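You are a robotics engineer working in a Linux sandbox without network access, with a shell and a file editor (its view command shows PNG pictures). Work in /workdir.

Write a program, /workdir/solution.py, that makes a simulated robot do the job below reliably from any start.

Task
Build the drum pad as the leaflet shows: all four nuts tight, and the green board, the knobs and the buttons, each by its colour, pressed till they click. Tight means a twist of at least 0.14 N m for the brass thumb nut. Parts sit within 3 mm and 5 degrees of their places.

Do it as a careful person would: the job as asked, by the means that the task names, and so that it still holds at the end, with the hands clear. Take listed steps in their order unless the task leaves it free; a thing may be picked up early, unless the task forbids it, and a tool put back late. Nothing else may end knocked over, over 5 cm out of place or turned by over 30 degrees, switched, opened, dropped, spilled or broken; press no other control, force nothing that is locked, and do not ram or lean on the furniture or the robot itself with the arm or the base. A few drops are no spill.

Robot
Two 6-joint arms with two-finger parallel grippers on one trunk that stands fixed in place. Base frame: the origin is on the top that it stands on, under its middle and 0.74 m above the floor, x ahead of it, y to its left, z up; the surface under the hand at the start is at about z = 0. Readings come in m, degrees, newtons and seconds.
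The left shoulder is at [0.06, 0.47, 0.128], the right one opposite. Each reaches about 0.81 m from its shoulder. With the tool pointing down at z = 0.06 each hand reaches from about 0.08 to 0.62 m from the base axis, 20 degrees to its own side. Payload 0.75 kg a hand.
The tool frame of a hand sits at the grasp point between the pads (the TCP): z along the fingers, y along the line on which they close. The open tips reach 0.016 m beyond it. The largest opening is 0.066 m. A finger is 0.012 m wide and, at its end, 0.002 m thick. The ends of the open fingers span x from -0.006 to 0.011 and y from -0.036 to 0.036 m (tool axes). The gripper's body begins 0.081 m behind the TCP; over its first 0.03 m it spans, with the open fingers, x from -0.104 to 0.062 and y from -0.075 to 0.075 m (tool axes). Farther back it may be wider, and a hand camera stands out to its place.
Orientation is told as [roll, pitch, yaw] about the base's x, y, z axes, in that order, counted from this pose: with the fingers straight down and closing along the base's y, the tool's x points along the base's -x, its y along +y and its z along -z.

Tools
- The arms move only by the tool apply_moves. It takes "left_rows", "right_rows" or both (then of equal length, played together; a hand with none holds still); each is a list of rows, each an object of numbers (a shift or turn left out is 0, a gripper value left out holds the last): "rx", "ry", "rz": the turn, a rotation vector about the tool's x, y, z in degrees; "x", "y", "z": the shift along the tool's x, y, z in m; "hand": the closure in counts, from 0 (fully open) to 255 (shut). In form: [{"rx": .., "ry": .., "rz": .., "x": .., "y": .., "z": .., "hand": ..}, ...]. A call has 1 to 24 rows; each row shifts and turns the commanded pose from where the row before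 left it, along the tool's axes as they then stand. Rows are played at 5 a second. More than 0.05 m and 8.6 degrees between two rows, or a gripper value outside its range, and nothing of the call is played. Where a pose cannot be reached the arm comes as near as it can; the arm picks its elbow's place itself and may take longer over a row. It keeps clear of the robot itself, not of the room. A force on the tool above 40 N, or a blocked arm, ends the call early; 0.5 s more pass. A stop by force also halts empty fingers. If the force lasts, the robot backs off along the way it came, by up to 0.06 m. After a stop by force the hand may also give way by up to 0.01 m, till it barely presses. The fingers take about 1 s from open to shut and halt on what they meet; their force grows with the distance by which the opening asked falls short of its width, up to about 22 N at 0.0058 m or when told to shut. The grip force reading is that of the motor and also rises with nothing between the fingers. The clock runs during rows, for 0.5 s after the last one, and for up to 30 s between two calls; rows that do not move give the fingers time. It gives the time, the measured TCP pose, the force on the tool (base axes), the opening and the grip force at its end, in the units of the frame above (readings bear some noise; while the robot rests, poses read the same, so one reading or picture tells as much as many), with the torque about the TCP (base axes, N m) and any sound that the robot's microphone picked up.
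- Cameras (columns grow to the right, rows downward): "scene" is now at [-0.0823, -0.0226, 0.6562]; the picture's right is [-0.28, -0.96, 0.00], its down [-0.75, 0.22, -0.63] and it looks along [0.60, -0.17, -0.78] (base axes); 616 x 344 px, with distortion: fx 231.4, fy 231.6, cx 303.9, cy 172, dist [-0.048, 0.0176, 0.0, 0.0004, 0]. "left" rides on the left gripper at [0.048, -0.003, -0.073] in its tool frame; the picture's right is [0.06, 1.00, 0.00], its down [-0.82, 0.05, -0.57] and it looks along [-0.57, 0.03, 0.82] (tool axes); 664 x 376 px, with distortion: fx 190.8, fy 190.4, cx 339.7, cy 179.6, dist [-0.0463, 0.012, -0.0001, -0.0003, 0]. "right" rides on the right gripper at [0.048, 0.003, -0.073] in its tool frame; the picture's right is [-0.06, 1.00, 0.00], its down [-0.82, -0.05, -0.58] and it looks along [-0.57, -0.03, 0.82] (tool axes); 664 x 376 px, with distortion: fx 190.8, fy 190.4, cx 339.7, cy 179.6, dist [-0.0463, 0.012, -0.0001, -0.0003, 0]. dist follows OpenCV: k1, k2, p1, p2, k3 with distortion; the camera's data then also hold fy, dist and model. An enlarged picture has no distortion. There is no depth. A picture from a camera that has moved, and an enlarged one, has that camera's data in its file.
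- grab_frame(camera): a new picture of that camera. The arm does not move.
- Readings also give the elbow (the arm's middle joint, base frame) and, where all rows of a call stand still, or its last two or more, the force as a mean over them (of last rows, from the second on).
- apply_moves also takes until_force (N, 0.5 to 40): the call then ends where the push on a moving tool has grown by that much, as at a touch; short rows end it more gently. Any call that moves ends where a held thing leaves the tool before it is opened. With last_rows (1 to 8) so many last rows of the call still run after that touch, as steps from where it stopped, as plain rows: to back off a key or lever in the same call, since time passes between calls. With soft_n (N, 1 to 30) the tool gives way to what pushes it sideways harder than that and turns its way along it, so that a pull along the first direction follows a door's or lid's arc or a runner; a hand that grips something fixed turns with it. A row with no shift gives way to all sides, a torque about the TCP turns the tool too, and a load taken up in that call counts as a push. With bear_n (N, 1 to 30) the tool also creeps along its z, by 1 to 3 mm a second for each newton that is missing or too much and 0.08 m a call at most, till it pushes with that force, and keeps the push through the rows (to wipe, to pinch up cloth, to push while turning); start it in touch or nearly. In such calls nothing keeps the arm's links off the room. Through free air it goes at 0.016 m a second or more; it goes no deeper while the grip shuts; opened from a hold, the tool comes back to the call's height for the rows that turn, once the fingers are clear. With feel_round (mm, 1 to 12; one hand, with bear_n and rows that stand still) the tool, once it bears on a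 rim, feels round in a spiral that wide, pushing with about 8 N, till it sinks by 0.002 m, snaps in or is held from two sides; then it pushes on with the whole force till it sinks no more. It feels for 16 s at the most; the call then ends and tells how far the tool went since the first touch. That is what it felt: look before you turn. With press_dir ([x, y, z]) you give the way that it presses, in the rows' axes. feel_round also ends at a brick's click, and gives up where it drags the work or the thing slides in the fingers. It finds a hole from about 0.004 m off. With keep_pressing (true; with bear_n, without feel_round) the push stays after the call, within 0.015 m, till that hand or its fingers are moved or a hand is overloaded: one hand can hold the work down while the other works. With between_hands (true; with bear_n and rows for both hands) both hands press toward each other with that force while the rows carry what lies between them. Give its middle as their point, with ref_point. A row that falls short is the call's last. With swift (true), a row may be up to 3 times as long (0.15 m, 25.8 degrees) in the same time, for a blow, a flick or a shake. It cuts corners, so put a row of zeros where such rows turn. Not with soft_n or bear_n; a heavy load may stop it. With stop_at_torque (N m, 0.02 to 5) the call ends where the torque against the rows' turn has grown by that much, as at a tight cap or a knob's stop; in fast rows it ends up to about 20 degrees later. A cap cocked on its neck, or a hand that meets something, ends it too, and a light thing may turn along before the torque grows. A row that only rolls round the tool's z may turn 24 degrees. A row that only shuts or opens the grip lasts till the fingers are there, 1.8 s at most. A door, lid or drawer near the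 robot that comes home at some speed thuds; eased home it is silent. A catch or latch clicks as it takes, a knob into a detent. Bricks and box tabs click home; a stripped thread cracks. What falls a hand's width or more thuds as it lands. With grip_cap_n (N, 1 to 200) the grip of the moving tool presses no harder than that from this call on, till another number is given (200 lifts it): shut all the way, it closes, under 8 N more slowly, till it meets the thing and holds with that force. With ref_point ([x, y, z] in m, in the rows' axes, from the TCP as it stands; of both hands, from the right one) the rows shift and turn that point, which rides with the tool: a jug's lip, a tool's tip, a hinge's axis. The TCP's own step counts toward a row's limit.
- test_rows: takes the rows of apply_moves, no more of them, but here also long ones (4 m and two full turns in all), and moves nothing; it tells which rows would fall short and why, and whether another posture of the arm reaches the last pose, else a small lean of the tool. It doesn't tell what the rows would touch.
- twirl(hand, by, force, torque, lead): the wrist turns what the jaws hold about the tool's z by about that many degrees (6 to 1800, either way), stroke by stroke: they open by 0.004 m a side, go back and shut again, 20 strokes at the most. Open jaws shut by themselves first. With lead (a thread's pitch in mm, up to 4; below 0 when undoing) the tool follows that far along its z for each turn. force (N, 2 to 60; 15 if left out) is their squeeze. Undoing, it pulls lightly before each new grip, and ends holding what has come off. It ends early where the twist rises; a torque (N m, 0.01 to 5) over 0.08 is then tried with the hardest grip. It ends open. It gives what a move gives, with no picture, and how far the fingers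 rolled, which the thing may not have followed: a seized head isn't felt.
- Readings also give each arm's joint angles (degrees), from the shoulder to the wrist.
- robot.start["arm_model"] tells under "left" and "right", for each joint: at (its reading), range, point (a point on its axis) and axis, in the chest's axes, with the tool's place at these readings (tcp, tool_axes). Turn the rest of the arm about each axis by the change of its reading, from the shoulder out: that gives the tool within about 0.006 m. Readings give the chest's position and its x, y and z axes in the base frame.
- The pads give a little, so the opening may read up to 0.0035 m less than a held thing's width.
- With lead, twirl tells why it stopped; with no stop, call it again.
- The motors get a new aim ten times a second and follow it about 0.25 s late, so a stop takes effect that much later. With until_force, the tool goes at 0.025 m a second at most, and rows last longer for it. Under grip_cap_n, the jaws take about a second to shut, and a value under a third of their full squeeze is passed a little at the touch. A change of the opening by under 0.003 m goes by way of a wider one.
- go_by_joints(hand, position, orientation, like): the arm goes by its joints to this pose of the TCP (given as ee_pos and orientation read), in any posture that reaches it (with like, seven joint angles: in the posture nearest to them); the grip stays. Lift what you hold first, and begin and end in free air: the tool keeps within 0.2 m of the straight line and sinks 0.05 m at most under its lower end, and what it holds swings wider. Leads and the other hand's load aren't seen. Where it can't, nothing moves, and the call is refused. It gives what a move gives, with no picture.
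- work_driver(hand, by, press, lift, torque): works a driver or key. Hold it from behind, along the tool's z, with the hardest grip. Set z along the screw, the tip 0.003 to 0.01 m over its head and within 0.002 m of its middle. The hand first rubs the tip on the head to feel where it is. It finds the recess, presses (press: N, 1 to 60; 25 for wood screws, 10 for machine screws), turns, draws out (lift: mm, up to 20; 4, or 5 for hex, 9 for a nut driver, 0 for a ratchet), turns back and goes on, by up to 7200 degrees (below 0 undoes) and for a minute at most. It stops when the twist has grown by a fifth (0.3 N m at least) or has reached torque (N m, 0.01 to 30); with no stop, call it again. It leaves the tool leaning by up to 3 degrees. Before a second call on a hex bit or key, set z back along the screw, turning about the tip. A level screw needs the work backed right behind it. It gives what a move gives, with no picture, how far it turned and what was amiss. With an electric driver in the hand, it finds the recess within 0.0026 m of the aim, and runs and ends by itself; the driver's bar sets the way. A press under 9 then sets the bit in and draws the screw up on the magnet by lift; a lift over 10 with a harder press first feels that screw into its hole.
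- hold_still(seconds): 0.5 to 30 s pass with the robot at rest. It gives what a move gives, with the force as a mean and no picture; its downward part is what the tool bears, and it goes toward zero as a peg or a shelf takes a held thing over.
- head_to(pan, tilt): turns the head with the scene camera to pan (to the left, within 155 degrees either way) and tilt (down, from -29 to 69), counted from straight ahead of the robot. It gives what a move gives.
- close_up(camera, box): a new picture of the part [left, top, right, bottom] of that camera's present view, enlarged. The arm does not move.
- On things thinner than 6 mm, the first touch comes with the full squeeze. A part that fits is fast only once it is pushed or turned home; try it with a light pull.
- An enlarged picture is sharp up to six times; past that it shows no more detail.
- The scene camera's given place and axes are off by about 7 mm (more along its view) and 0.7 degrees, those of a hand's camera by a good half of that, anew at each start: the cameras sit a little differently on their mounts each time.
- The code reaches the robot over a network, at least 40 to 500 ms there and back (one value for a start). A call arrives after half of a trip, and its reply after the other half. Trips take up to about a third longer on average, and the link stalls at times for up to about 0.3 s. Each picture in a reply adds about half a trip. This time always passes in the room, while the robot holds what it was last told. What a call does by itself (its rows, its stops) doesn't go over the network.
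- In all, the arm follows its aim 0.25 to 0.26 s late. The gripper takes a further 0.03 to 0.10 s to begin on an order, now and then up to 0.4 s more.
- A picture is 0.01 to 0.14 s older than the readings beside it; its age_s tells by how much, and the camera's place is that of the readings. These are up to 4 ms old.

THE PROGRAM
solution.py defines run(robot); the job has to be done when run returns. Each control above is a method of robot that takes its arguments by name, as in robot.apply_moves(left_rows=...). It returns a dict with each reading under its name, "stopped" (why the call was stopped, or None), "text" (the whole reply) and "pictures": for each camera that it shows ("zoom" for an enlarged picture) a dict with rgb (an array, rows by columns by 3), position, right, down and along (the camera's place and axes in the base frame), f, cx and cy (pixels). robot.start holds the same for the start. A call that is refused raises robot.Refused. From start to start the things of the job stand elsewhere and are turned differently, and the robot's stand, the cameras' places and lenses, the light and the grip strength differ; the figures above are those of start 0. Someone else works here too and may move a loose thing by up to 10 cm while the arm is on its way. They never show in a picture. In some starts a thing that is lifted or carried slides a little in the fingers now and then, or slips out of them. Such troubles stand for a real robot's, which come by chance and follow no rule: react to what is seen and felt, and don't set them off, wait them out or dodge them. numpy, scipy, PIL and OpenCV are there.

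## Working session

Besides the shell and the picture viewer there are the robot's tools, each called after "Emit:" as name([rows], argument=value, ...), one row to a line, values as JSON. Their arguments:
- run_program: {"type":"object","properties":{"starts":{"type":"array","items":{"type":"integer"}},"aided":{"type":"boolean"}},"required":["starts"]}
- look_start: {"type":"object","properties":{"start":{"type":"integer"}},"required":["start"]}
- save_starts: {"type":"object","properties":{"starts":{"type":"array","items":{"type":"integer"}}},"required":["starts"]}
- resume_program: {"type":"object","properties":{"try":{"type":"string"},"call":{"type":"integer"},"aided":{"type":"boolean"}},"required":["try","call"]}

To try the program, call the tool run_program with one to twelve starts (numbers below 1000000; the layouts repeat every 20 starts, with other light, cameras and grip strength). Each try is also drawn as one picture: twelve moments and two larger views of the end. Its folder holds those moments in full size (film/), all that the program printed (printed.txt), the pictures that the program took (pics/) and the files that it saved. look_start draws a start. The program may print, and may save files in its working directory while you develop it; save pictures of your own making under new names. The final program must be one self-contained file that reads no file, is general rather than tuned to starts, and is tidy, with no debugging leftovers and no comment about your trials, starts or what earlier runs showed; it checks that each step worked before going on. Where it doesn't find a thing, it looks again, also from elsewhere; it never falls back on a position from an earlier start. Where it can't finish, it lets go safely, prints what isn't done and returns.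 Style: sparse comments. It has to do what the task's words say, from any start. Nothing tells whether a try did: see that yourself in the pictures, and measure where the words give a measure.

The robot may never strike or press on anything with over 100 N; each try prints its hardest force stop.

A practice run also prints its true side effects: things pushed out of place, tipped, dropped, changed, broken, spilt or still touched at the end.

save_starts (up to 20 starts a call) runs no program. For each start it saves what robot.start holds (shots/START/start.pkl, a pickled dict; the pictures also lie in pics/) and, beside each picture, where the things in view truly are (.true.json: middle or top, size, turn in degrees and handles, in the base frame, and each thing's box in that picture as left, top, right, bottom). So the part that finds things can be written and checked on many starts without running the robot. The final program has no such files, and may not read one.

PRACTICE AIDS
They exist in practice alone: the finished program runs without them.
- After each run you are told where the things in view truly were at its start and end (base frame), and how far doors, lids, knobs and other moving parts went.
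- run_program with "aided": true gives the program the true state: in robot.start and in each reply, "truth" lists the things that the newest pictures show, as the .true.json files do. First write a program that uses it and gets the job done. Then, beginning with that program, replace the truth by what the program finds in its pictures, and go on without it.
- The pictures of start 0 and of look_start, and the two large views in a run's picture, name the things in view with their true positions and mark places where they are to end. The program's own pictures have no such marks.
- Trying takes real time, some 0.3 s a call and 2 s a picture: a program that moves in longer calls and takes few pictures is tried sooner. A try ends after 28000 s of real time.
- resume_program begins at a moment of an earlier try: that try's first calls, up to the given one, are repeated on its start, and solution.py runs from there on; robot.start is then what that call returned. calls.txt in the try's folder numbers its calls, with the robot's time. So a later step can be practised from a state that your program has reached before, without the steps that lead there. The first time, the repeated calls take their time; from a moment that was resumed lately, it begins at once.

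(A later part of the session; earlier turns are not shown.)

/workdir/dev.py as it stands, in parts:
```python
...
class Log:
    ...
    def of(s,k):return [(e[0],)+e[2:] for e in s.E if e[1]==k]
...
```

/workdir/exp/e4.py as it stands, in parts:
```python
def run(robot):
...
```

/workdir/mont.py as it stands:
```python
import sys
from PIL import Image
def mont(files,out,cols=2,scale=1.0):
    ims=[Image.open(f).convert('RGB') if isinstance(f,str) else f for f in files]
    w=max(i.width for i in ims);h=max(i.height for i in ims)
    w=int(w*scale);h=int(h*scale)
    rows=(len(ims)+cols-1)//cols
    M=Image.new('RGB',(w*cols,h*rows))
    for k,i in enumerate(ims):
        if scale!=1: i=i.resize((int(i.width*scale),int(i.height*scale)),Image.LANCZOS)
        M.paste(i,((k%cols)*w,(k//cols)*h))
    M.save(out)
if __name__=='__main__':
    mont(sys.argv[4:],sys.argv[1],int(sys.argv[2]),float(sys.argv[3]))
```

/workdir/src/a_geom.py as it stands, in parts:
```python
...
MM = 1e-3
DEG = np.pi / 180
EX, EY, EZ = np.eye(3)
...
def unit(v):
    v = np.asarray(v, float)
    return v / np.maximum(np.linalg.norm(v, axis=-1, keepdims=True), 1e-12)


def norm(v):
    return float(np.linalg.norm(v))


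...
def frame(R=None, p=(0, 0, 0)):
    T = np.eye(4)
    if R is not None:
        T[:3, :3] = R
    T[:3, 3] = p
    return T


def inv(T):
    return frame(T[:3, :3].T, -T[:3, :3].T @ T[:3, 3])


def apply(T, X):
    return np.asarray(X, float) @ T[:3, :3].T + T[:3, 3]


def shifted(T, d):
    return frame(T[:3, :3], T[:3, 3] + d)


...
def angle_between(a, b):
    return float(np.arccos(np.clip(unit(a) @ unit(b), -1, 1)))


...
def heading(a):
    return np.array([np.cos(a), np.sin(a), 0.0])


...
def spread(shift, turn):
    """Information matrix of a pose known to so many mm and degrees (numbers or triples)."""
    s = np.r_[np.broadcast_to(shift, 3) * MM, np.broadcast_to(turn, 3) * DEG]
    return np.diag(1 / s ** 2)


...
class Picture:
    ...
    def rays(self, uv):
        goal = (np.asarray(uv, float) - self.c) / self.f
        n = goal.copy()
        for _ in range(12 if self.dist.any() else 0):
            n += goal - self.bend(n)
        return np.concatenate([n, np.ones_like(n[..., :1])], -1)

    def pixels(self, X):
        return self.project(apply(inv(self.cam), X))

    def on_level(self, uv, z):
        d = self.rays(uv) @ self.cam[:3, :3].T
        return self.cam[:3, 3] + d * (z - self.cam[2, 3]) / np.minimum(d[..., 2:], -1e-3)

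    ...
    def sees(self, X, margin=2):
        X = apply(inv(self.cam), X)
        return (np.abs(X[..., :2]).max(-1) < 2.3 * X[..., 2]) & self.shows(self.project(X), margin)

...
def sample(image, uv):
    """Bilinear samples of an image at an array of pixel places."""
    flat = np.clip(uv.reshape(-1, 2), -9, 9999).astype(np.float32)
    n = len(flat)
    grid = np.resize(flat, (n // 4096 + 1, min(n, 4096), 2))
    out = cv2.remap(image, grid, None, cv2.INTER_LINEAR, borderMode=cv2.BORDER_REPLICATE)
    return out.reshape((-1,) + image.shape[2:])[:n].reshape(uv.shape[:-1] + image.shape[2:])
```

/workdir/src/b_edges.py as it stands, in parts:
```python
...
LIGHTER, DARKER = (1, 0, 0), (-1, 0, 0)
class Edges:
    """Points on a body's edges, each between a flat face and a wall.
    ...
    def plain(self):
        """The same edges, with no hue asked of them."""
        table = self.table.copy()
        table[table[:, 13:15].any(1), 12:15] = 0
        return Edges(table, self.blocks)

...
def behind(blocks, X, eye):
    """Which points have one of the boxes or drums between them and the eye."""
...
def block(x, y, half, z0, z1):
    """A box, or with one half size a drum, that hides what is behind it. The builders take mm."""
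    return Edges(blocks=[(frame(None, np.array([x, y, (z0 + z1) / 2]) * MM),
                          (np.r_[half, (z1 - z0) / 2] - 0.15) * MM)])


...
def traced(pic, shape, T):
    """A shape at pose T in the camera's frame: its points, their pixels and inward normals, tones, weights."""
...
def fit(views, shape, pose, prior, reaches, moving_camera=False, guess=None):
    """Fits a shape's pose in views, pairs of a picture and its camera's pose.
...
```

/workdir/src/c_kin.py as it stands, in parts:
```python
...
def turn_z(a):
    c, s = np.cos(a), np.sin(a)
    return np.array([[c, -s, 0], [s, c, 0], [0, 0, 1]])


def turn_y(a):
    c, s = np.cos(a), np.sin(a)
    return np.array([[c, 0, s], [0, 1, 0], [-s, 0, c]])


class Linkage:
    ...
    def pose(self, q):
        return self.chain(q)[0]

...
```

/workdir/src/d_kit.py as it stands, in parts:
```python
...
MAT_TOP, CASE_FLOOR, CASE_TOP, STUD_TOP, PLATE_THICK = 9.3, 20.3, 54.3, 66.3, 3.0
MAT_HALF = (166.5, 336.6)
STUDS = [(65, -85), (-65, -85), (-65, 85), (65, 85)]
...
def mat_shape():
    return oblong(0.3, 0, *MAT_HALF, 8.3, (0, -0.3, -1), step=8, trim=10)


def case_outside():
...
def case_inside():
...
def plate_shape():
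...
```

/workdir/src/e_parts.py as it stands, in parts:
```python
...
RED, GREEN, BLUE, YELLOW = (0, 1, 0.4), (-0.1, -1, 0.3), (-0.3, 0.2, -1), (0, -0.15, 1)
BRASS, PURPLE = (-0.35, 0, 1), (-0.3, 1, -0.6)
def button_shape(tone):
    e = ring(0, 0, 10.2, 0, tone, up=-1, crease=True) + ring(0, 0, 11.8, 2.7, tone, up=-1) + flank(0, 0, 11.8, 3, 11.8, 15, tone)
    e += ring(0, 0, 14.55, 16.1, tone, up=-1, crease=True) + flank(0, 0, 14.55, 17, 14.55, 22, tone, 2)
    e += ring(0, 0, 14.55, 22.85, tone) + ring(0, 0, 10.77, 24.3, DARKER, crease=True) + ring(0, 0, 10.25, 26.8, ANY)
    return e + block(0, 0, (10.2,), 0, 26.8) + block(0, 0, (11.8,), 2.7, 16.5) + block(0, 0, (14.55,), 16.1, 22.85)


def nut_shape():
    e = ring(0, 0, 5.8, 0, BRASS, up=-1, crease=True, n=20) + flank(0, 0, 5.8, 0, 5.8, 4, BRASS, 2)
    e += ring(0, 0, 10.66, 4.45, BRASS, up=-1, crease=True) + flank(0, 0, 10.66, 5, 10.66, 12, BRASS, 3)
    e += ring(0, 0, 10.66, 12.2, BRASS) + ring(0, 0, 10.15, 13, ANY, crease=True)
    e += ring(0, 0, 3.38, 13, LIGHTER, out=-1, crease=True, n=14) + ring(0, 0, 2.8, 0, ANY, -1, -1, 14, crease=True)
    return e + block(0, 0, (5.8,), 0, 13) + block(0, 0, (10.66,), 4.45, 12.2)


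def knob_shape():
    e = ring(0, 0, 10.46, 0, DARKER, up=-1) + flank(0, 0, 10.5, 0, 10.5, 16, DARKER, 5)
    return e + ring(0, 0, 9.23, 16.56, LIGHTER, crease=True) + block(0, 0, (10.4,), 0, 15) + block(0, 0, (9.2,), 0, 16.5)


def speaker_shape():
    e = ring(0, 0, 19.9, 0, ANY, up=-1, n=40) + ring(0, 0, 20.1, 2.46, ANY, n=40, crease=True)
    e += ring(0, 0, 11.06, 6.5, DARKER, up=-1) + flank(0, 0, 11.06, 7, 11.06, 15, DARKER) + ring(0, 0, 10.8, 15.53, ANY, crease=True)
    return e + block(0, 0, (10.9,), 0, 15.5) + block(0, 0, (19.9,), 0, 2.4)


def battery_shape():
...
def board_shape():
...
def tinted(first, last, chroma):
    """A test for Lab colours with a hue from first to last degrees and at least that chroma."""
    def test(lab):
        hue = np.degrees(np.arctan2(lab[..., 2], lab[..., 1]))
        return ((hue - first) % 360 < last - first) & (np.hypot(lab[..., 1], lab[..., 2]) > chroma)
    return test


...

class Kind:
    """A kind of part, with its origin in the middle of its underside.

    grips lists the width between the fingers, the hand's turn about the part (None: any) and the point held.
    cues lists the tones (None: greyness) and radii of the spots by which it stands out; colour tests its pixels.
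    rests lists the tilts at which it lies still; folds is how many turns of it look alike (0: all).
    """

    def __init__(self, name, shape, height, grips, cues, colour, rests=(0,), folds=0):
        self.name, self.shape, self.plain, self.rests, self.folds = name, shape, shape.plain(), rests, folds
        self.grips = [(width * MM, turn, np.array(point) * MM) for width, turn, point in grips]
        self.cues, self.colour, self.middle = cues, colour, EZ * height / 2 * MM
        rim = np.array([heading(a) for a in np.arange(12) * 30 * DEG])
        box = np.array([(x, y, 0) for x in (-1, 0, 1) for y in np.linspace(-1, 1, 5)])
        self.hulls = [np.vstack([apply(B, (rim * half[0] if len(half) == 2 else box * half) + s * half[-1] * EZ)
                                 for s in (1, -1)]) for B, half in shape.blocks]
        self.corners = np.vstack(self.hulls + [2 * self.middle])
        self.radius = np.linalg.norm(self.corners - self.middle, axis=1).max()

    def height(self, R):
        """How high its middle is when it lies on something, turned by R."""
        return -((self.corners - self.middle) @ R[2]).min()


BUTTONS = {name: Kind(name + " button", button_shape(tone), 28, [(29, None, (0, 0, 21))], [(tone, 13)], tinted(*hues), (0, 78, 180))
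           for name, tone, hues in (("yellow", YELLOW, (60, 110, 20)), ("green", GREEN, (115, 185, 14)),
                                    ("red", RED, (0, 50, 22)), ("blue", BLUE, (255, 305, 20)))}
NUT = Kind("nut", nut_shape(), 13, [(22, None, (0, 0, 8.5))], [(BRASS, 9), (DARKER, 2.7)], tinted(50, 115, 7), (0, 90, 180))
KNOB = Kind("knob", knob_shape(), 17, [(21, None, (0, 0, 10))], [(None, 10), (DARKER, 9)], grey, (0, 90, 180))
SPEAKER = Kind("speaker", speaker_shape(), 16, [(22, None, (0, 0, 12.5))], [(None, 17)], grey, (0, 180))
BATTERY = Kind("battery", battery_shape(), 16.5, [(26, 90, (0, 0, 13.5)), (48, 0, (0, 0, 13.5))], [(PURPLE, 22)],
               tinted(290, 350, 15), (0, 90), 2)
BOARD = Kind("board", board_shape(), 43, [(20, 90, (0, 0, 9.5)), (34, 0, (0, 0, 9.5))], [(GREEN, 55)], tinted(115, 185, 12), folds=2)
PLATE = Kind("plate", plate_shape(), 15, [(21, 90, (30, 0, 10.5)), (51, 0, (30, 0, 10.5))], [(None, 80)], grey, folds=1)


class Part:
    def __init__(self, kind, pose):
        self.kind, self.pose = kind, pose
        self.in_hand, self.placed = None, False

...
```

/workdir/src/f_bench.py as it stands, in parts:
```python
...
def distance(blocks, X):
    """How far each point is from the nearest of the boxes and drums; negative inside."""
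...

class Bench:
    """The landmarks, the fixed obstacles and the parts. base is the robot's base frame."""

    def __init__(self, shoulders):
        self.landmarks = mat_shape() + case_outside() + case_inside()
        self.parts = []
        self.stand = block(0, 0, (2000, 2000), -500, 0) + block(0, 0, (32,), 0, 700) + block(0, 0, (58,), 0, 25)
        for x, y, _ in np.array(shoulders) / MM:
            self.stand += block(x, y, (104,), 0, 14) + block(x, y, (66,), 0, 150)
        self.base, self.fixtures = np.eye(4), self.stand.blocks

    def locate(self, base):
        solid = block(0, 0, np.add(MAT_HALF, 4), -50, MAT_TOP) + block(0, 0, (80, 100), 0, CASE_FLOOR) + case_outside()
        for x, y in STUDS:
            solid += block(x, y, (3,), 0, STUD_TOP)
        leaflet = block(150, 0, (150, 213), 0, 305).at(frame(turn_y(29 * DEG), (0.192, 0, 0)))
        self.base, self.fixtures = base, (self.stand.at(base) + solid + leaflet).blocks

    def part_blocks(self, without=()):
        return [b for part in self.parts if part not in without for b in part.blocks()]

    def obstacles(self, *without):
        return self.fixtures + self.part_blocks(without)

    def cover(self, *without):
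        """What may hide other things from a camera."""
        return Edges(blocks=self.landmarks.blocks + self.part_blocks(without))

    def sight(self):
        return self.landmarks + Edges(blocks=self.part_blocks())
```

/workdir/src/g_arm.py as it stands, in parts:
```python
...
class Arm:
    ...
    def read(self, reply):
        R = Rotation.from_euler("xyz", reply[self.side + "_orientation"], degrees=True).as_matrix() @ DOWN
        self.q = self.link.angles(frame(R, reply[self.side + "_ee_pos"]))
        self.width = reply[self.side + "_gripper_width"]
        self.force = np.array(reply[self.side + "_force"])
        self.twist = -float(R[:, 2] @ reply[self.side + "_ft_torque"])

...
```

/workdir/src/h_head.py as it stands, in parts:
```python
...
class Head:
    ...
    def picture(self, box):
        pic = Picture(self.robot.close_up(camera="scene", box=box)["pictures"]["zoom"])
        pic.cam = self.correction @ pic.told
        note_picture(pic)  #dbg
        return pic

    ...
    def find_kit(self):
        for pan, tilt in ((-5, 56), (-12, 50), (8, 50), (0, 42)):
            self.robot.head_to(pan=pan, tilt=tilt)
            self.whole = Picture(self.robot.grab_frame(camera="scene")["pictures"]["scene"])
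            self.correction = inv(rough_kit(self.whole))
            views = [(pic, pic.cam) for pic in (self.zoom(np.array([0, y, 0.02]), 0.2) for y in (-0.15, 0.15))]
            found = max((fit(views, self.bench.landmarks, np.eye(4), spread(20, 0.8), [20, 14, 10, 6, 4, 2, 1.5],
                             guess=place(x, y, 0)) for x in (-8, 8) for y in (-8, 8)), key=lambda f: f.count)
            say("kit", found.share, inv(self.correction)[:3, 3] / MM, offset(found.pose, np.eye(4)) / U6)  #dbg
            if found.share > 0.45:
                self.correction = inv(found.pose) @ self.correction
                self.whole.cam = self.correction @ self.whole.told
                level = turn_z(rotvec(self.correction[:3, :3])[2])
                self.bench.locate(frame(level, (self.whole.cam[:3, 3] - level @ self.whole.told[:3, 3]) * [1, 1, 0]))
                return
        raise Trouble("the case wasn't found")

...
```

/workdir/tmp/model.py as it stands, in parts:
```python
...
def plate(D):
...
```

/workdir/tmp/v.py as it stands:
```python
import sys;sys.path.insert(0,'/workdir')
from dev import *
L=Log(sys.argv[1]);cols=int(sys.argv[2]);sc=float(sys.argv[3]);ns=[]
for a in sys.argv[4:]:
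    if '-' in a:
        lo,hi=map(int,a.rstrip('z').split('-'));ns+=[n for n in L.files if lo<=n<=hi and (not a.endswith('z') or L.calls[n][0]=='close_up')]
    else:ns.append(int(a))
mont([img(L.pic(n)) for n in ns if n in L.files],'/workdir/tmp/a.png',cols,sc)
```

```bash
cd /workdir; ls runs/002_start0/pics runs/019_start40 runs/019_start40/pics; cat runs/019_start40/calls.txt | cut -c1-200; cat runs/019_start40/say.txt | cut -c1-250
```

```text
runs/002_start0/pics:
000_left.json
000_left.png
000_right.json
000_right.png
000_scene.json
000_scene.png
001_zoom.json
001_zoom.png
002_zoom.json
002_zoom.png
003_zoom.json
003_zoom.png
004_zoom.json
004_zoom.png
005_zoom.json
005_zoom.png
006_zoom.json
006_zoom.png
007_zoom.json
007_zoom.png

runs/019_start40:
calls.txt
film
film.png
log.pkl
pics
printed.txt
say.txt
solution.py

runs/019_start40/pics:
000_left.json
000_left.png
000_right.json
000_right.png
000_scene.json
000_scene.png
007_scene.json
007_scene.png
008_zoom.json
008_zoom.png
009_zoom.json
009_zoom.png
010_scene.json
010_scene.png
011_zoom.json
011_zoom.png
012_zoom.json
012_zoom.png
013_zoom.json
013_zoom.png
014_zoom.json
014_zoom.png
015_zoom.json
015_zoom.png
016_zoom.json
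016_zoom.png
017_zoom.json
017_zoom.png
1 0.8 s go_by_joints
2 2.8 s apply_moves
3 3.5 s go_by_joints
4 6.1 s apply_moves
5 7.2 s head_to
6 7.3 s grab_frame
7 7.6 s close_up
8 7.6 s close_up
9 7.9 s grab_frame
10 8.0 s close_up
11 8.1 s close_up
12 8.2 s close_up
13 8.3 s close_up
14 8.4 s close_up
15 8.5 s close_up
16 8.5 s close_up
17 10.1 s apply_moves
18 11.2 s hold_still
19 12.7 s apply_moves
20 13.8 s hold_still
8 7 kit 0.86 [420.0 -45.0 0.0] [-12.3 3.9 14.4 0.3 -1.0 0.6]
```

```bash
cd /workdir; python3 - <<'E'
from dev import *
mont([Image.open(f'runs/002_start0/pics/00{k}_zoom.png') for k in range(1,8)],'tmp/a.png',3,1.0)
E
```

```text
(no output)
```

View /workdir/tmp/a.png

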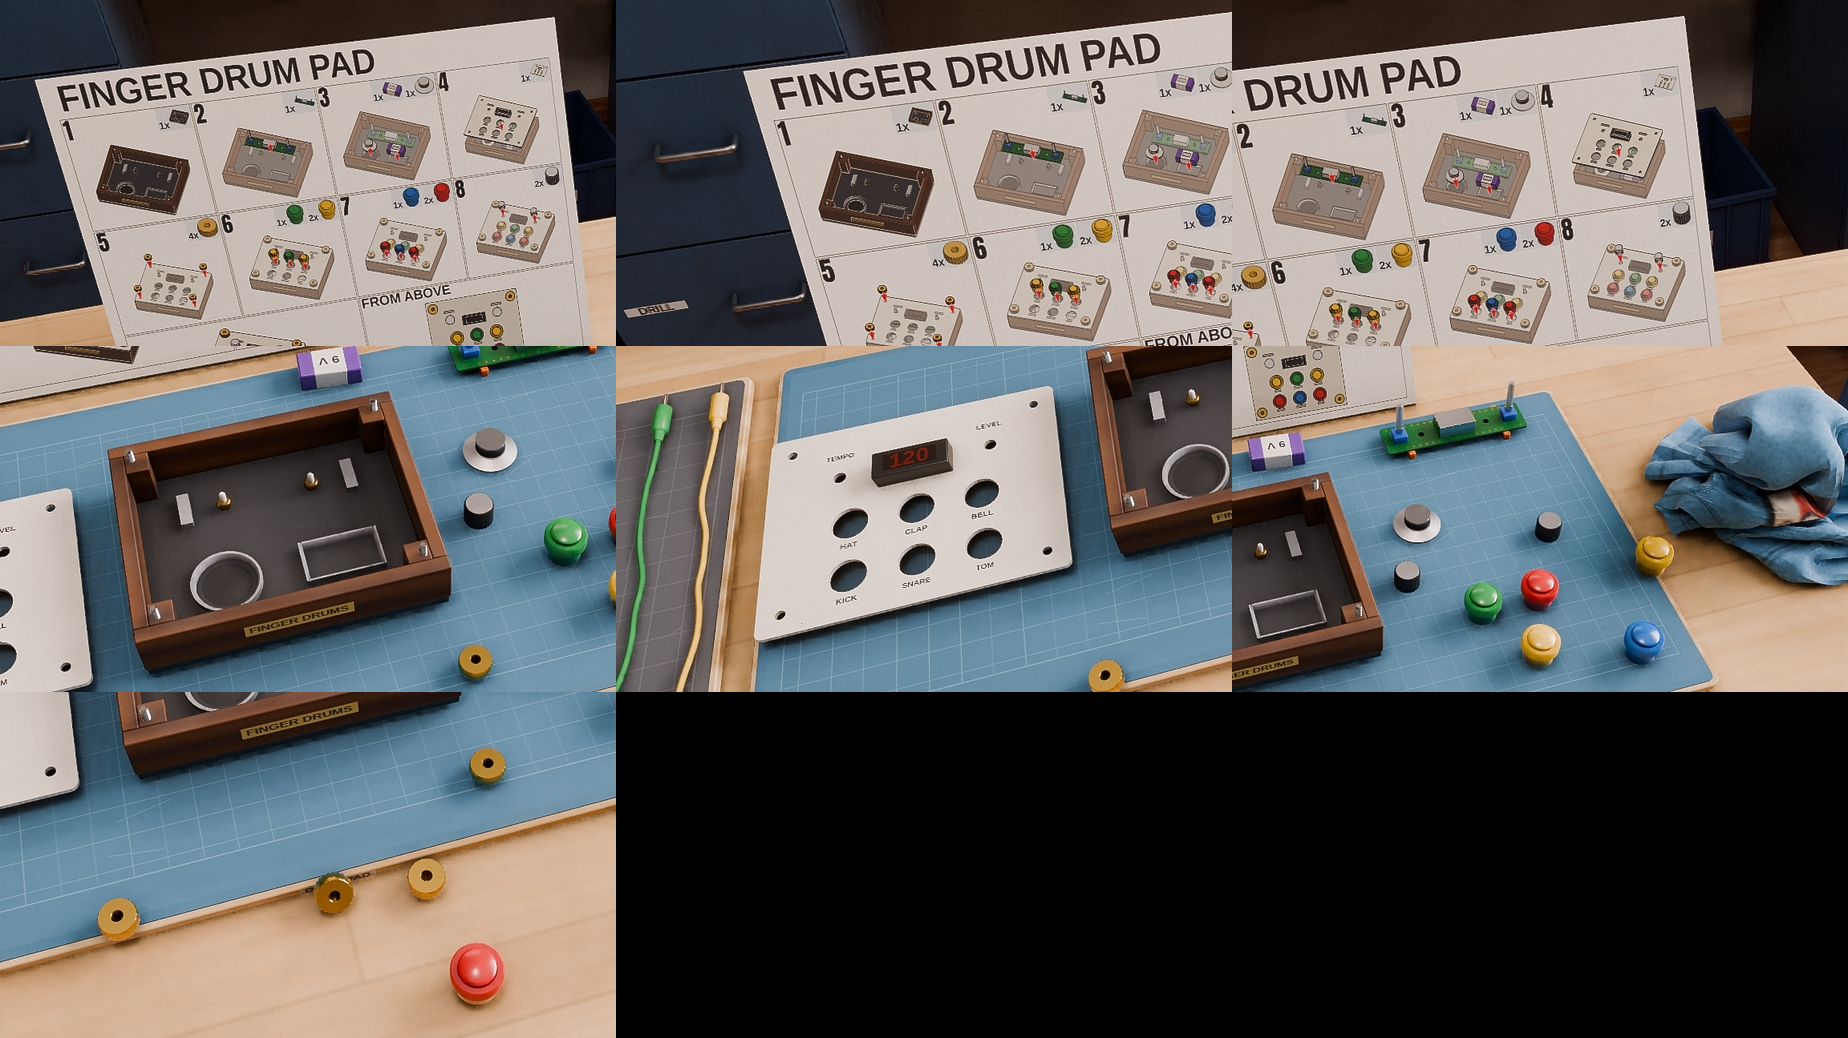

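```bash
cd /workdir; python3 - <<'E'
from dev import *
im=Image.open('runs/002_start0/pics/003_zoom.png').crop((150,60,340,240)).resize((1140,1080),Image.BICUBIC);im.save('tmp/a.png')
E
```

```text
(no output)
```

View /workdir/tmp/a.png

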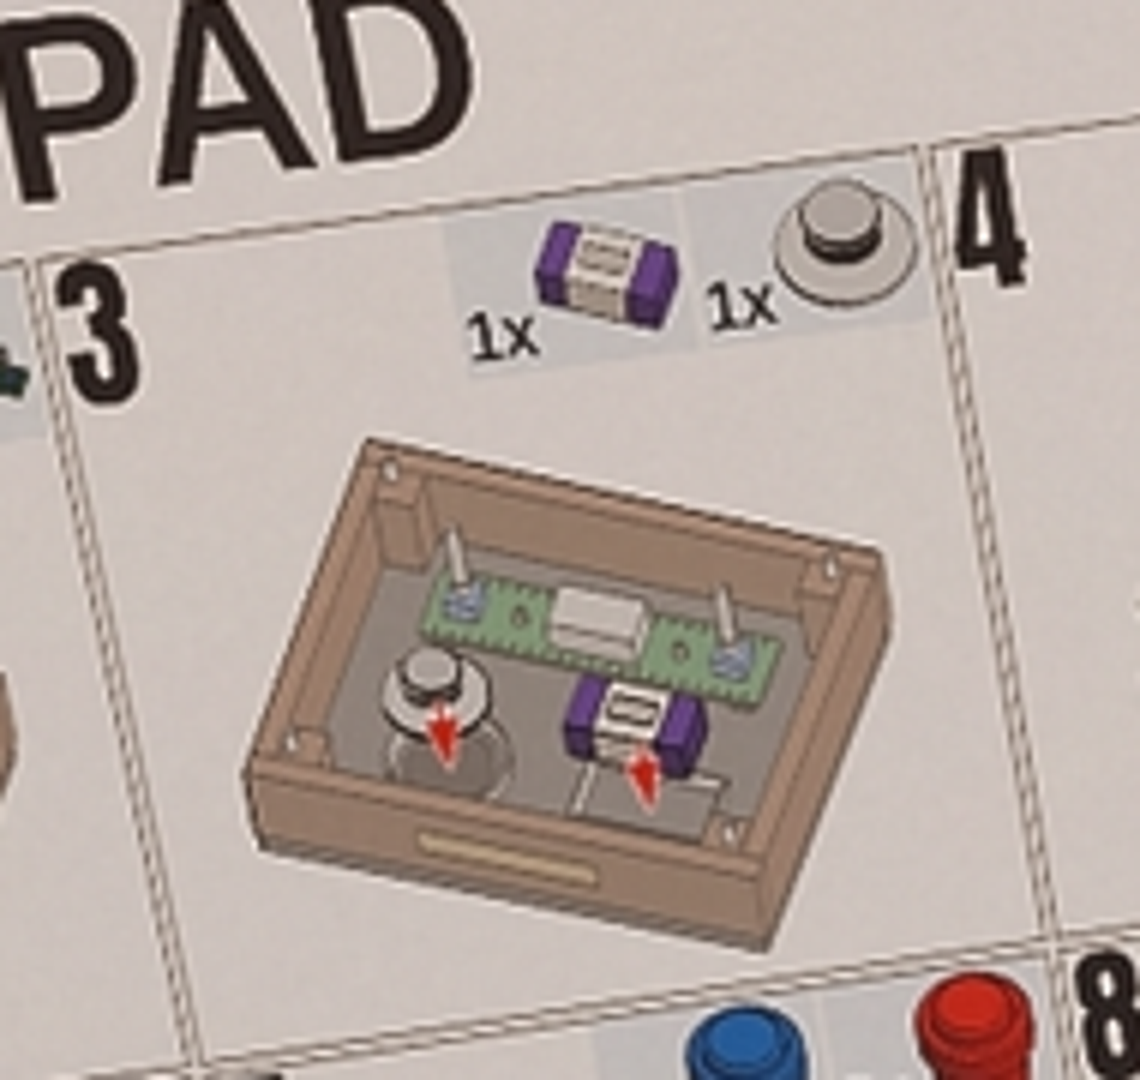

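```bash
cd /workdir; python3 tmp/v.py 019_start42 3 1.0 10-15; python3 - <<'E'
from dev import *
L=Log('019_start42');n,T,c=L.of('truth')[0]
for t in T:print(t['name'],(np.array(t['centre'])-c)/MM,np.array(t['size'])/MM,t['yaw'],t['tilt'],t.get('foot_top_z'))
print(T[0])
E
```

```text
block battery [ 237. -261.    8.] [48. 26. 16.] -179.0 0 [0.0, 0.017]
small loudspeaker [  67. -144.   17.] [40. 40. 16.] 53.0 0 [0.009, 0.025]
top plate [  0. 232.  29.] [200. 160.  16.] -90.0 0 [0.021, 0.037]
encoder board [ 135. -230.   38.] [132.  32.  43.] -90.0 0 [0.016, 0.059]
brass thumb nut [-212.   78.    7.] [22. 22. 13.] 83.0 0 [0.0, 0.013]
brass thumb nut [-199.   -2.    7.] [22. 22. 13.] -128.0 0 [0.0, 0.013]
brass thumb nut [-114.  -50.   16.] [22. 22. 13.] -5.0 0 [0.009, 0.022]
brass thumb nut [-131. -113.   16.] [22. 22. 13.] 44.0 0 [0.009, 0.022]
yellow arcade button [-142. -272.   23.] [29. 29. 28.] 28.0 0 [0.009, 0.037]
green arcade button [ -55. -134.   23.] [29. 29. 28.] 28.0 0 [0.009, 0.037]
yellow arcade button [ -61. -301.   23.] [29. 29. 28.] -90.0 0 [0.009, 0.037]
red arcade button [ -61. -233.   23.] [29. 29. 28.] -90.0 0 [0.009, 0.037]
blue arcade button [-131. -335.   23.] [29. 29. 28.] -63.0 0 [0.009, 0.037]
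red arcade button [-216. -210.   14.] [29. 29. 28.] 9.0 180 [0.0, 0.028]
encoder knob [   3. -175.   18.] [21. 21. 17.] -90.0 0 [0.009, 0.026]
encoder knob [  22. -262.   18.] [21. 21. 17.] 60.0 0 [0.009, 0.026]
{'name': 'block battery', 'centre': [0.577, -0.211, 0.008], 'size': [0.048, 0.026, 0.016], 'yaw': -179.0, 'tilt': 0, 'foot_top_z': [0.0, 0.017]}
```

View /workdir/tmp/a.png

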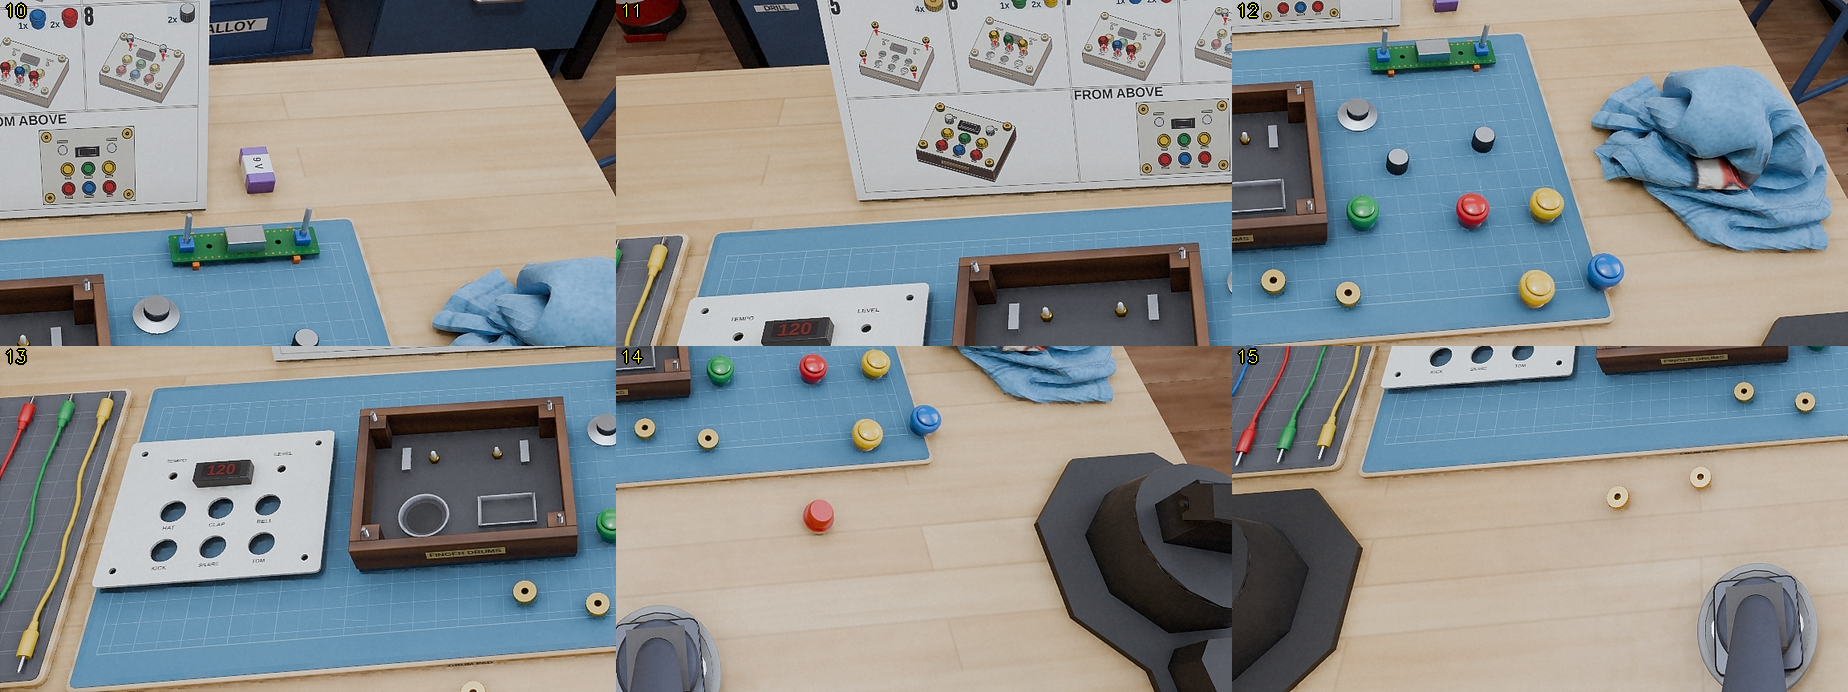

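```bash
cd /workdir; python3 - <<'E'
import re
s=open('src/e_parts.py').read()
a=s.index('class Kind:');
s=s[:a]+'''class Kind:
    """A kind of part, with its origin in the middle of its underside.

    grips lists the width between the fingers, the hand's turn about the part (None: any) and the point held.
    cues lists the tones (None: greyness) and radii of the spots by which it stands out; colour tests its pixels.
    rests lists the tilts at which it lies still; folds is how many turns of it look alike (0: all).
    """

    def __init__(self, name, count, shape, height, grips, cues, colour, rests=(0,), folds=0, slab=Edges()):
        self.name, self.count, self.rests, self.folds = name, count, rests, folds
        self.shape, self.plain, self.blocks = shape, shape.plain(), shape.blocks + slab.blocks
        self.grips = [(width * MM, turn, np.array(point) * MM) for width, turn, point in grips]
        self.cues, self.colour, self.middle = cues, colour, EZ * height / 2 * MM
        rim = np.array([heading(a) for a in np.arange(12) * 30 * DEG])
        box = np.array([(x, y, 0) for x in (-1, 0, 1) for y in np.linspace(-1, 1, 5)])
        self.hulls = [np.vstack([apply(B, (rim * half[0] if len(half) == 2 else box * half) + s * half[-1] * EZ)
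                                 for s in (1, -1)]) for B, half in self.blocks]
        self.corners = np.vstack(self.hulls + [2 * self.middle])
        self.radius = np.linalg.norm(self.corners - self.middle, axis=1).max()
        self.grain = np.sqrt(self.radius / 0.012) * 0.5 * MM

    def height(self, R):
        """How high its middle is when it lies on something, turned by R."""
        return -((self.corners - self.middle) @ R[2]).min()

    def at(self, R, middle):
        return frame(R, middle - R @ self.middle)

    def attitudes(self, tilts):
        """Rotations with these tilts, so closely spaced that a fit can start from one of them."""
        for tilt in np.array(tilts) * DEG:
            span = 2 * np.pi / (self.folds or 1)
            n = int(span * (1 if self.folds else 0.7 * np.sin(tilt)) * self.radius / (5 * self.grain)) + 1
            yield from (turn_z(span * k / n) @ turn_y(tilt) for k in range(n))


def button_kind(name, count, tone, *hues):
    return Kind(name + " button", count, button_shape(tone), 28, [(29, None, (0, 0, 21))], [(tone, 13)], tinted(*hues), (0, 78, 180))


YELLOW_BUTTON, GREEN_BUTTON = button_kind("yellow", 2, YELLOW, 60, 110, 20), button_kind("green", 1, GREEN, 115, 185, 14)
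RED_BUTTON, BLUE_BUTTON = button_kind("red", 2, RED, 0, 50, 22), button_kind("blue", 1, BLUE, 255, 305, 20)
NUT = Kind("nut", 4, nut_shape(), 13, [(22, None, (0, 0, 8.5))], [(BRASS, 9), (DARKER, 2.7)], tinted(50, 115, 7), (0, 90, 180))
KNOB = Kind("knob", 2, knob_shape(), 17, [(21, None, (0, 0, 10))], [(None, 10), (DARKER, 9)], grey, (0, 90, 180))
SPEAKER = Kind("speaker", 1, speaker_shape(), 16, [(22, None, (0, 0, 12.5))], [(None, 17)], grey, (0, 180))
BATTERY = Kind("battery", 1, battery_shape(), 16.5, [(26, 90, (0, 0, 13.5)), (48, 0, (0, 0, 13.5))], [(PURPLE, 22)],
               tinted(290, 350, 15), (0, 90), 2)
BOARD = Kind("board", 1, board_shape(), 43, [(20, 90, (0, 0, 9.5)), (34, 0, (0, 0, 9.5))], [(GREEN, 55)],
             tinted(115, 185, 12), folds=2)
PLATE = Kind("plate", 1, plate_shape(), 15, [(21, 90, (30, 0, 10.5)), (51, 0, (30, 0, 10.5))], [(LIGHTER, 70)], grey,
             folds=1, slab=block(0, 0, (80, 100), 0, PLATE_THICK))
KINDS = [PLATE, BOARD, BATTERY, SPEAKER, YELLOW_BUTTON, GREEN_BUTTON, RED_BUTTON, BLUE_BUTTON, KNOB, NUT]


class Part:
    """share tells how much of its outline was found, merit how well it explains the picture."""

    def __init__(self, kind, pose, share=0.0, merit=0.0):
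        self.kind, self.pose, self.share, self.merit = kind, pose, share, merit
        self.in_hand, self.placed = None, False

    @property
    def middle(self):
        return apply(self.pose, self.kind.middle)

    @property
    def tilt(self):
        return angle_between(self.pose[:3, 2], EZ)

    def blocks(self):
        return [(self.pose @ B, half) for B, half in self.kind.blocks]
'''
open('src/e_parts.py','w').write(s)
s=open('src/f_bench.py').read()
a=s.index('class Bench:')
s=s[:a]+'''class Bench:
    """The landmarks, the fixed obstacles and the parts. base, case and lid are the poses of the robot,
    the case and the fitted plate."""

    def __init__(self, shoulders):
        self.stand = block(0, 0, (32,), 0, 600) + block(0, 0, (58,), 0, 25)
        for x, y, _ in np.array(shoulders) / MM:
            self.stand += block(x, y, (104,), 0, 14) + block(x, y, (66,), 0, 150)
        self.base, self.case, self.lid, self.parts = np.eye(4), np.eye(4), None, []
        self.arrange()
        self.floors, self.walls = self.floors[:1], self.stand.blocks

    def arrange(self):
        """Takes up new poses of the robot, the case or the plate."""
        leaflet = block(0, 0, (8, 213), 0, 305).at(frame(turn_y(29 * DEG), (0.2, 0, 0)))
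        floors = block(0, 0, (2000, 2000), -500, 0.15) + block(0, 0, np.add(MAT_HALF, 4), -50, MAT_TOP + 0.15)
        floors += block(0, 0, (80, 100), 0, CASE_FLOOR + 0.15).at(self.case)
        case, lid = case_outside().at(self.case), Edges()
        if self.lid is None:
            self.work = case + case_inside().at(self.case)
        else:
            self.work, lid = Edges(blocks=case.blocks) + PLATE.shape.at(self.lid), Edges(blocks=PLATE.blocks).at(self.lid)
        studs = sum((block(x, y, (2.6,), 0, STUD_TOP) for x, y in STUDS), Edges()).at(self.case)
        self.landmarks = mat_shape() + self.work
        self.floors, self.walls = (floors + lid).blocks, (self.stand.at(self.base) + leaflet + case + studs + lid).blocks

    def level(self, point):
        """The height of what lies under a point."""
        return max(B[2, 3] + half[2] for B, half in self.floors if (np.abs(apply(inv(B), point))[:2] < half[:2]).all())

    def loose(self, kind=None):
        return [part for part in self.parts if not part.placed and part.in_hand is None and kind in (None, part.kind)]

    def part_blocks(self, without=()):
        return [b for part in self.parts if part not in without for b in part.blocks()]

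    def obstacles(self, *without):
        return self.floors + self.walls + self.part_blocks(without)

    def sight(self):
        return self.landmarks + Edges(blocks=self.part_blocks())
'''
open('src/f_bench.py','w').write(s)
s=open('src/h_head.py').read()
s=s.replace("self.bench.locate(frame(level, (self.whole.cam[:3, 3] - level @ self.whole.told[:3, 3]) * [1, 1, 0]))","self.bench.base = frame(level, (self.whole.cam[:3, 3] - level @ self.whole.told[:3, 3]) * [1, 1, 0])\n                self.bench.arrange()")
open('src/h_head.py','w').write(s)
E
cat > src/i_find.py <<'E'


# ---------------------------------------------------------------- finding parts in pictures

def grain_field(pic):
    """At each pixel the direction of the edge there, as a doubled angle, fading out where it is faint."""
    gx, gy = (cv2.Sobel(pic.lab, cv2.CV_32F, *d) / 8 for d in ((1, 0), (0, 1)))
    field = np.dstack([(gx * gx - gy * gy).sum(2), 2 * (gx * gy).sum(2)])
    field *= (~pic.hidden / (np.linalg.norm(field, axis=2) + 6.0))[..., None]
    return cv2.GaussianBlur(field, (0, 0), 0.8)


def best_shift(pic, field, shape, T, reach):
    """How well a shape matches within reach pixels of pose T, and the pose at which it does."""
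    _, uv, normal, _, _, _ = traced(pic, shape, inv(pic.cam) @ T)
    corner = np.clip(uv.round().astype(int) - reach, 0, pic.w - 2 * reach - 1)
    windows = np.lib.stride_tricks.sliding_window_view(field, (2 * reach + 1,) * 2, (0, 1))[corner[:, 1], corner[:, 0]]
    doubled = np.stack([normal[:, 0] ** 2 - normal[:, 1] ** 2, 2 * normal[:, 0] * normal[:, 1]], 1)
    match = np.tensordot(doubled.astype(np.float32), windows, 2) / (len(uv) + 15)
    v, u = np.unravel_index(match.argmax(), match.shape)
    return match[v, u], shifted(T, pic.cam[:3, :2] @ [u - reach, v - reach] * norm(T[:3, 3] - pic.cam[:3, 3]) / pic.f[0])


def silhouette(pic, hulls):
    mask = np.zeros((pic.h, pic.w), np.uint8)
    for hull in hulls:
        cv2.fillConvexPoly(mask, cv2.convexHull(np.int32(pic.pixels(hull).round())), 1)
    return mask > 0


def refine(pics, kind, pose, prior, reaches=(4, 3, 2.5)):
    """Fits a part near a pose, first by its colour's edges and then by any."""
    views, centre = [(pic, pic.cam) for pic in pics], frame(None, kind.middle)
    rough = fit(views, kind.shape.at(inv(centre)), pose @ centre, prior, reaches)
    found = fit(views, kind.plain.at(inv(centre)), pose @ centre, prior, [2, 1.5, 1.5], guess=rough.pose)
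    return Part(kind, found.pose @ inv(centre), found.share, found.share * found.count / (found.count + 12))


def patch_of(pic, kind, point, slack, blocks):
    """The part of a picture round a place where a part may be, less what the blocks hide of it."""
    patch = pic.patch(point, kind.radius + slack + 6 * kind.grain, kind.grain)
    eye = patch.cam[:3, 3]
    sightline = np.linspace(point, eye, 40)
    blocks = [b for b in blocks if distance([b], sightline).min() < kind.radius + slack + 0.01]
    if blocks:
        X = apply(patch.cam, patch.rays(np.dstack(np.mgrid[:patch.h, :patch.w][::-1])) * norm(point - eye))
        patch.hidden |= ndimage.binary_dilation(behind(blocks, X.reshape(-1, 3), eye).reshape(patch.h, patch.w))
    return patch


def locate(pic, kind, point, slack, bench, tilts=(), blocks=()):
    """The part of this kind that best explains the picture within slack of a point."""
    patch = patch_of(pic, kind, point, slack, bench.walls + list(blocks))
    field, eye, tries = grain_field(patch), patch.cam[:3, 3], []
    for tilt in (*kind.rests, *tilts):
        poses = [kind.at(R, eye + (point - eye) * (eye[2] - bench.level(point) - kind.height(R)) / (eye[2] - point[2]))
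                 for R in kind.attitudes([tilt])]
        tries += sorted((best_shift(patch, field, kind.shape, T, int(slack / kind.grain)) for T in poses), key=lambda t: -t[0])[:2]
    best = max(match for match, _ in tries)
    parts = [refine([patch], kind, T, spread((10, 10, 5), 8)) for match, T in tries if match >= best - 0.3 * abs(best)]
    part = max(parts, key=lambda p: p.merit)
    inside = silhouette(patch, [apply(part.pose, hull) for hull in kind.hulls])
    part.colour = kind.colour(patch.lab[inside & ~patch.hidden]).sum() / (inside.sum() + 1)
    part.patch, part.match, part.rivals = patch, best, parts  #dbg
    return part


class TopView:
    """Pictures laid together on a level grid at the height of the parts."""

    def __init__(self, pics, centre, radius):
        self.pics, self.grain = pics, 1.8 * MM
        n = int(radius / self.grain)
        self.grid = centre + np.dstack([*np.mgrid[-n:n + 1, -n:n + 1], np.zeros((2 * n + 1,) * 2)]) * self.grain
        self.lab, self.source = np.zeros(self.grid.shape, np.float32), np.zeros(self.grid.shape[:2], int)
        best = np.full(self.source.shape, -np.inf)
        for k, pic in enumerate(pics):
            uv = pic.pixels(self.grid)
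            margin = np.minimum(uv, [pic.w, pic.h] - uv).min(2)
            better = margin > best
            self.lab[better], self.source[better], best[better] = sample(pic.lab, uv)[better], k, margin[better]

    def spots(self, tone, radius):
        """Places that stand out from nearly all sides by a tone, the clearest first, each with its picture."""
        size = radius * MM / self.grain
        skip = int(size / 6) + 1
        lab, size = self.lab[::skip, ::skip], size / skip
        value = np.float32(lab @ unit(tone) if tone else -np.hypot(lab[..., 1], lab[..., 2]))
        outer = cv2.GaussianBlur(value, (0, 0), size / 4)
        around = [np.roll(outer, np.int32(np.round(1.8 * size * heading(a)[:2])), (0, 1)) for a in np.arange(8) * 45 * DEG]
        lead = cv2.GaussianBlur(value, (0, 0), size / 2) - np.sort(around, 0)[-3]
        peaks = np.argwhere((lead == ndimage.maximum_filter(lead, int(2 * size) + 5)) & (lead > 3))
        for i, j in peaks[np.argsort(-lead[tuple(peaks.T)])] * skip:
            if self.pics[self.source[i, j]].sees(self.grid[i, j]):
                yield self.pics[self.source[i, j]], self.grid[i, j]
E
cat > tmp/data.py <<'E'
import sys;sys.path.insert(0,'/workdir')
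from dev import *
NAMES={'block battery':BATTERY,'small loudspeaker':SPEAKER,'top plate':PLATE,'encoder board':BOARD,'brass thumb nut':NUT,'yellow arcade button':YELLOW_BUTTON,'green arcade button':GREEN_BUTTON,'red arcade button':RED_BUTTON,'blue arcade button':BLUE_BUTTON,'encoder knob':KNOB}
def mkbench(c,base=None):
    b=Bench([(.06,.47,.128),(.06,-.47,.128)]);b.base=frame(None,-c) if base is None else base;b.arrange();return b
def headsets():
    for r in sorted(glob.glob('/workdir/runs/019_*')+glob.glob('/workdir/runs/009_*')):
        L=Log(os.path.basename(r));n,T,c=L.of('truth')[0]
        base=L.of('base')[0][1] if L.of('base') else [m['base'] for m in L.meta.values() if m['side']][0]
        yield L,[L.pic(k) for k in range(10,16)],[(NAMES[t['name']],np.array(t['centre'])-c,t) for t in T if t['name'] in NAMES],mkbench(c,base)
E
cat > tmp/d1.py <<'E'
from data import *
import time,itertools
for L,pics,T,b in headsets():
    t0=time.time();V=TopView(pics,np.array([-.03,-.03,.02]),.5);t1=time.time();out=[]
    for kind in KINDS:
        S=[list(itertools.islice(((pic,p) for pic,p in V.spots(*cue) if not behind(b.walls,p[None]+EZ*.008,pic.cam[:3,3])[0]),30)) for cue in kind.cues]
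        s=''
        for k,p,t in T:
            if k is kind:
                s+=' '+'/'.join(next(('%d(%d)'%(i,norm((q-p)[:2])/MM) for i,(_,q) in enumerate(c) if norm((q-p)[:2])<.6*kind.radius+.008),'X') for c in S)
        out.append(kind.name[:4]+s)
    print(L.run[4:],len(T),'%.1f %.1f'%(t1-t0,time.time()-t1),' | '.join(out))
E
cd tmp; python3 d1.py
```

```text
start12 16 0.3 0.4 plat 1(72) | boar X | batt X | spea X | yell 2(8) 0(5) | gree X | red  0(4) X | blue 0(2) | knob X/X 2(5)/6(12) | nut 13(9)/5(1) X/X X/X X/X
start16 16 0.2 0.4 plat 1(72) | boar 0(8) | batt X | spea X | yell 9(10) 0(3) | gree 0(8) | red  0(8) 1(4) | blue 0(3) | knob 7(6)/5(12) 5(2)/4(11) | nut X/X X/X X/X 2(8)/12(6)
start18 16 0.2 0.4 plat 1(72) | boar 0(17) | batt X | spea X | yell 3(13) 0(3) | gree 0(8) | red  0(3) 1(8) | blue 0(4) | knob X/X 1(2)/5(12) | nut X/2(1) X/X X/X X/X
start5 16 0.2 0.4 plat 1(72) | boar X | batt 7(23) | spea 0(6) | yell 6(15) 0(3) | gree X | red  0(1) 1(6) | blue 0(6) | knob X/X 1(2)/6(11) | nut 3(3)/4(1) X/X X/X X/0(3)
start6 16 0.2 0.4 plat 1(72) | boar X | batt 2(18) | spea X | yell 10(15) 0(3) | gree X | red  0(2) 3(5) | blue 1(17) | knob 12(5)/7(11) 11(6)/6(11) | nut 0(0)/2(1) X/X X/X X/4(2)
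start9 16 0.2 0.4 plat 2(71) | boar 0(17) | batt 6(23) | spea 0(8) | yell 15(10) 0(3) | gree 0(1) | red  0(3) 4(6) | blue 0(2) | knob X/X 1(1)/6(11) | nut X/0(3) X/X X/X X/1(3)
start40 16 0.2 0.4 plat 1(71) | boar 0(6) | batt X | spea 0(6) | yell 0(6) 6(4) | gree 0(4) | red  0(4) 1(4) | blue 3(6) | knob 0(3)/4(12) 1(3)/2(8) | nut X/X X/X X/X 0(1)/0(1)
start41 16 0.2 0.4 plat 1(80) | boar 0(31) | batt 1(21) | spea X | yell 1(2) 0(3) | gree 1(2) | red  0(3) 3(4) | blue 2(4) | knob X/X 3(3)/6(11) | nut X/X X/X X/X X/X
start42 16 0.2 0.4 plat 1(72) | boar X | batt X | spea X | yell 1(1) 0(3) | gree X | red  0(7) 2(6) | blue X | knob X/X 0(5)/6(11) | nut X/4(1) X/X X/X X/X
start43 16 0.2 0.4 plat 2(71) | boar 0(31) | batt 5(20) | spea 0(7) | yell 1(2) 0(3) | gree 0(2) | red  0(7) 1(5) | blue 16(5) | knob X/X 3(3)/3(11) | nut X/X X/X X/X X/3(2)
start44 16 0.2 0.4 plat 0(72) | boar 0(39) | batt 3(20) | spea 0(6) | yell 1(2) 0(2) | gree 2(4) | red  0(4) 1(7) | blue 0(3) | knob 1(1)/4(12) 2(3)/5(9) | nut X/X X/X X/4(2) 15(6)/1(2)
start47 16 0.2 0.4 plat 1(71) | boar 0(19) | batt 5(22) | spea 1(6) | yell 0(4) 1(7) | gree X | red  0(1) X | blue 8(4) | knob X/X 6(4)/6(10) | nut X/X X/X X/X X/X
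start48 16 0.2 0.4 plat 1(71) | boar 0(8) | batt X | spea X | yell 1(3) 0(3) | gree 0(3) | red  0(3) 1(5) | blue 0(2) | knob X/X 1(2)/6(12) | nut X/2(3) X/X X/X X/X
start50 16 0.2 0.4 plat 1(71) | boar 0(31) | batt 3(22) | spea X | yell 4(10) 0(2) | gree 0(8) | red  0(8) 1(8) | blue 0(2) | knob 1(2)/3(11) 2(6)/2(11) | nut X/X X/X X/X 12(8)/0(0)
start51 16 0.2 0.4 plat 1(72) | boar 0(21) | batt 4(21) | spea X | yell 10(11) 0(6) | gree 0(3) | red  0(3) 1(8) | blue 11(5) | knob 8(2)/5(12) 5(4)/4(11) | nut X/X X/4(1) X/3(2) X/2(3)
start53 16 0.2 0.4 plat 2(80) | boar 0(23) | batt 2(15) | spea X | yell 3(10) 7(11) | gree X | red  0(2) X | blue 0(1) | knob X/X 1(7)/6(9) | nut 7(4)/2(2) X/X X/X X/X
start55 16 0.2 0.4 plat 1(72) | boar X | batt 2(20) | spea 1(5) | yell 0(4) 5(1) | gree 0(7) | red  0(5) 3(2) | blue 14(4) | knob X/X 2(3)/6(12) | nut 0(4)/3(1) X/X X/X X/X
start59 16 0.2 0.4 plat 1(71) | boar 0(15) | batt X | spea 8(9) | yell 7(14) 1(9) | gree 0(2) | red  0(3) 1(9) | blue 0(4) | knob 2(3)/5(12) 1(3)/4(11) | nut X/1(2) X/X X/X X/X
```

```bash
cd /workdir/tmp; cat > d2.py <<'E'
from data import *
for L,pics,T,b in headsets():
    if L.run.endswith('42'):break
P=pics[5];print(apply(inv(b.base),P.on_level(np.array([[530,276],[470,276],[590,276],[530,218]]),.01))/MM,apply(inv(b.base),P.cam[:3,3])/MM)
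V=TopView(pics,np.array([-.03,-.03,.02]),.5)
rgb=(cv2.cvtColor(V.lab,cv2.COLOR_Lab2RGB)*255).astype(np.uint8)[::-1,::-1]
mont([Image.fromarray(rgb).resize((900,900)),img(L.pic(9)).resize((924,516))],'a.png',2,1.)
E
python3 d2.py
```

```text
[[ -0.25  -1.42  10.  ]
 [  4.26  51.03  10.  ]
 [ -4.76 -53.86  10.  ]
 [ 47.59  -4.95  10.  ]] [-84.7   -6.4  639.88]
```

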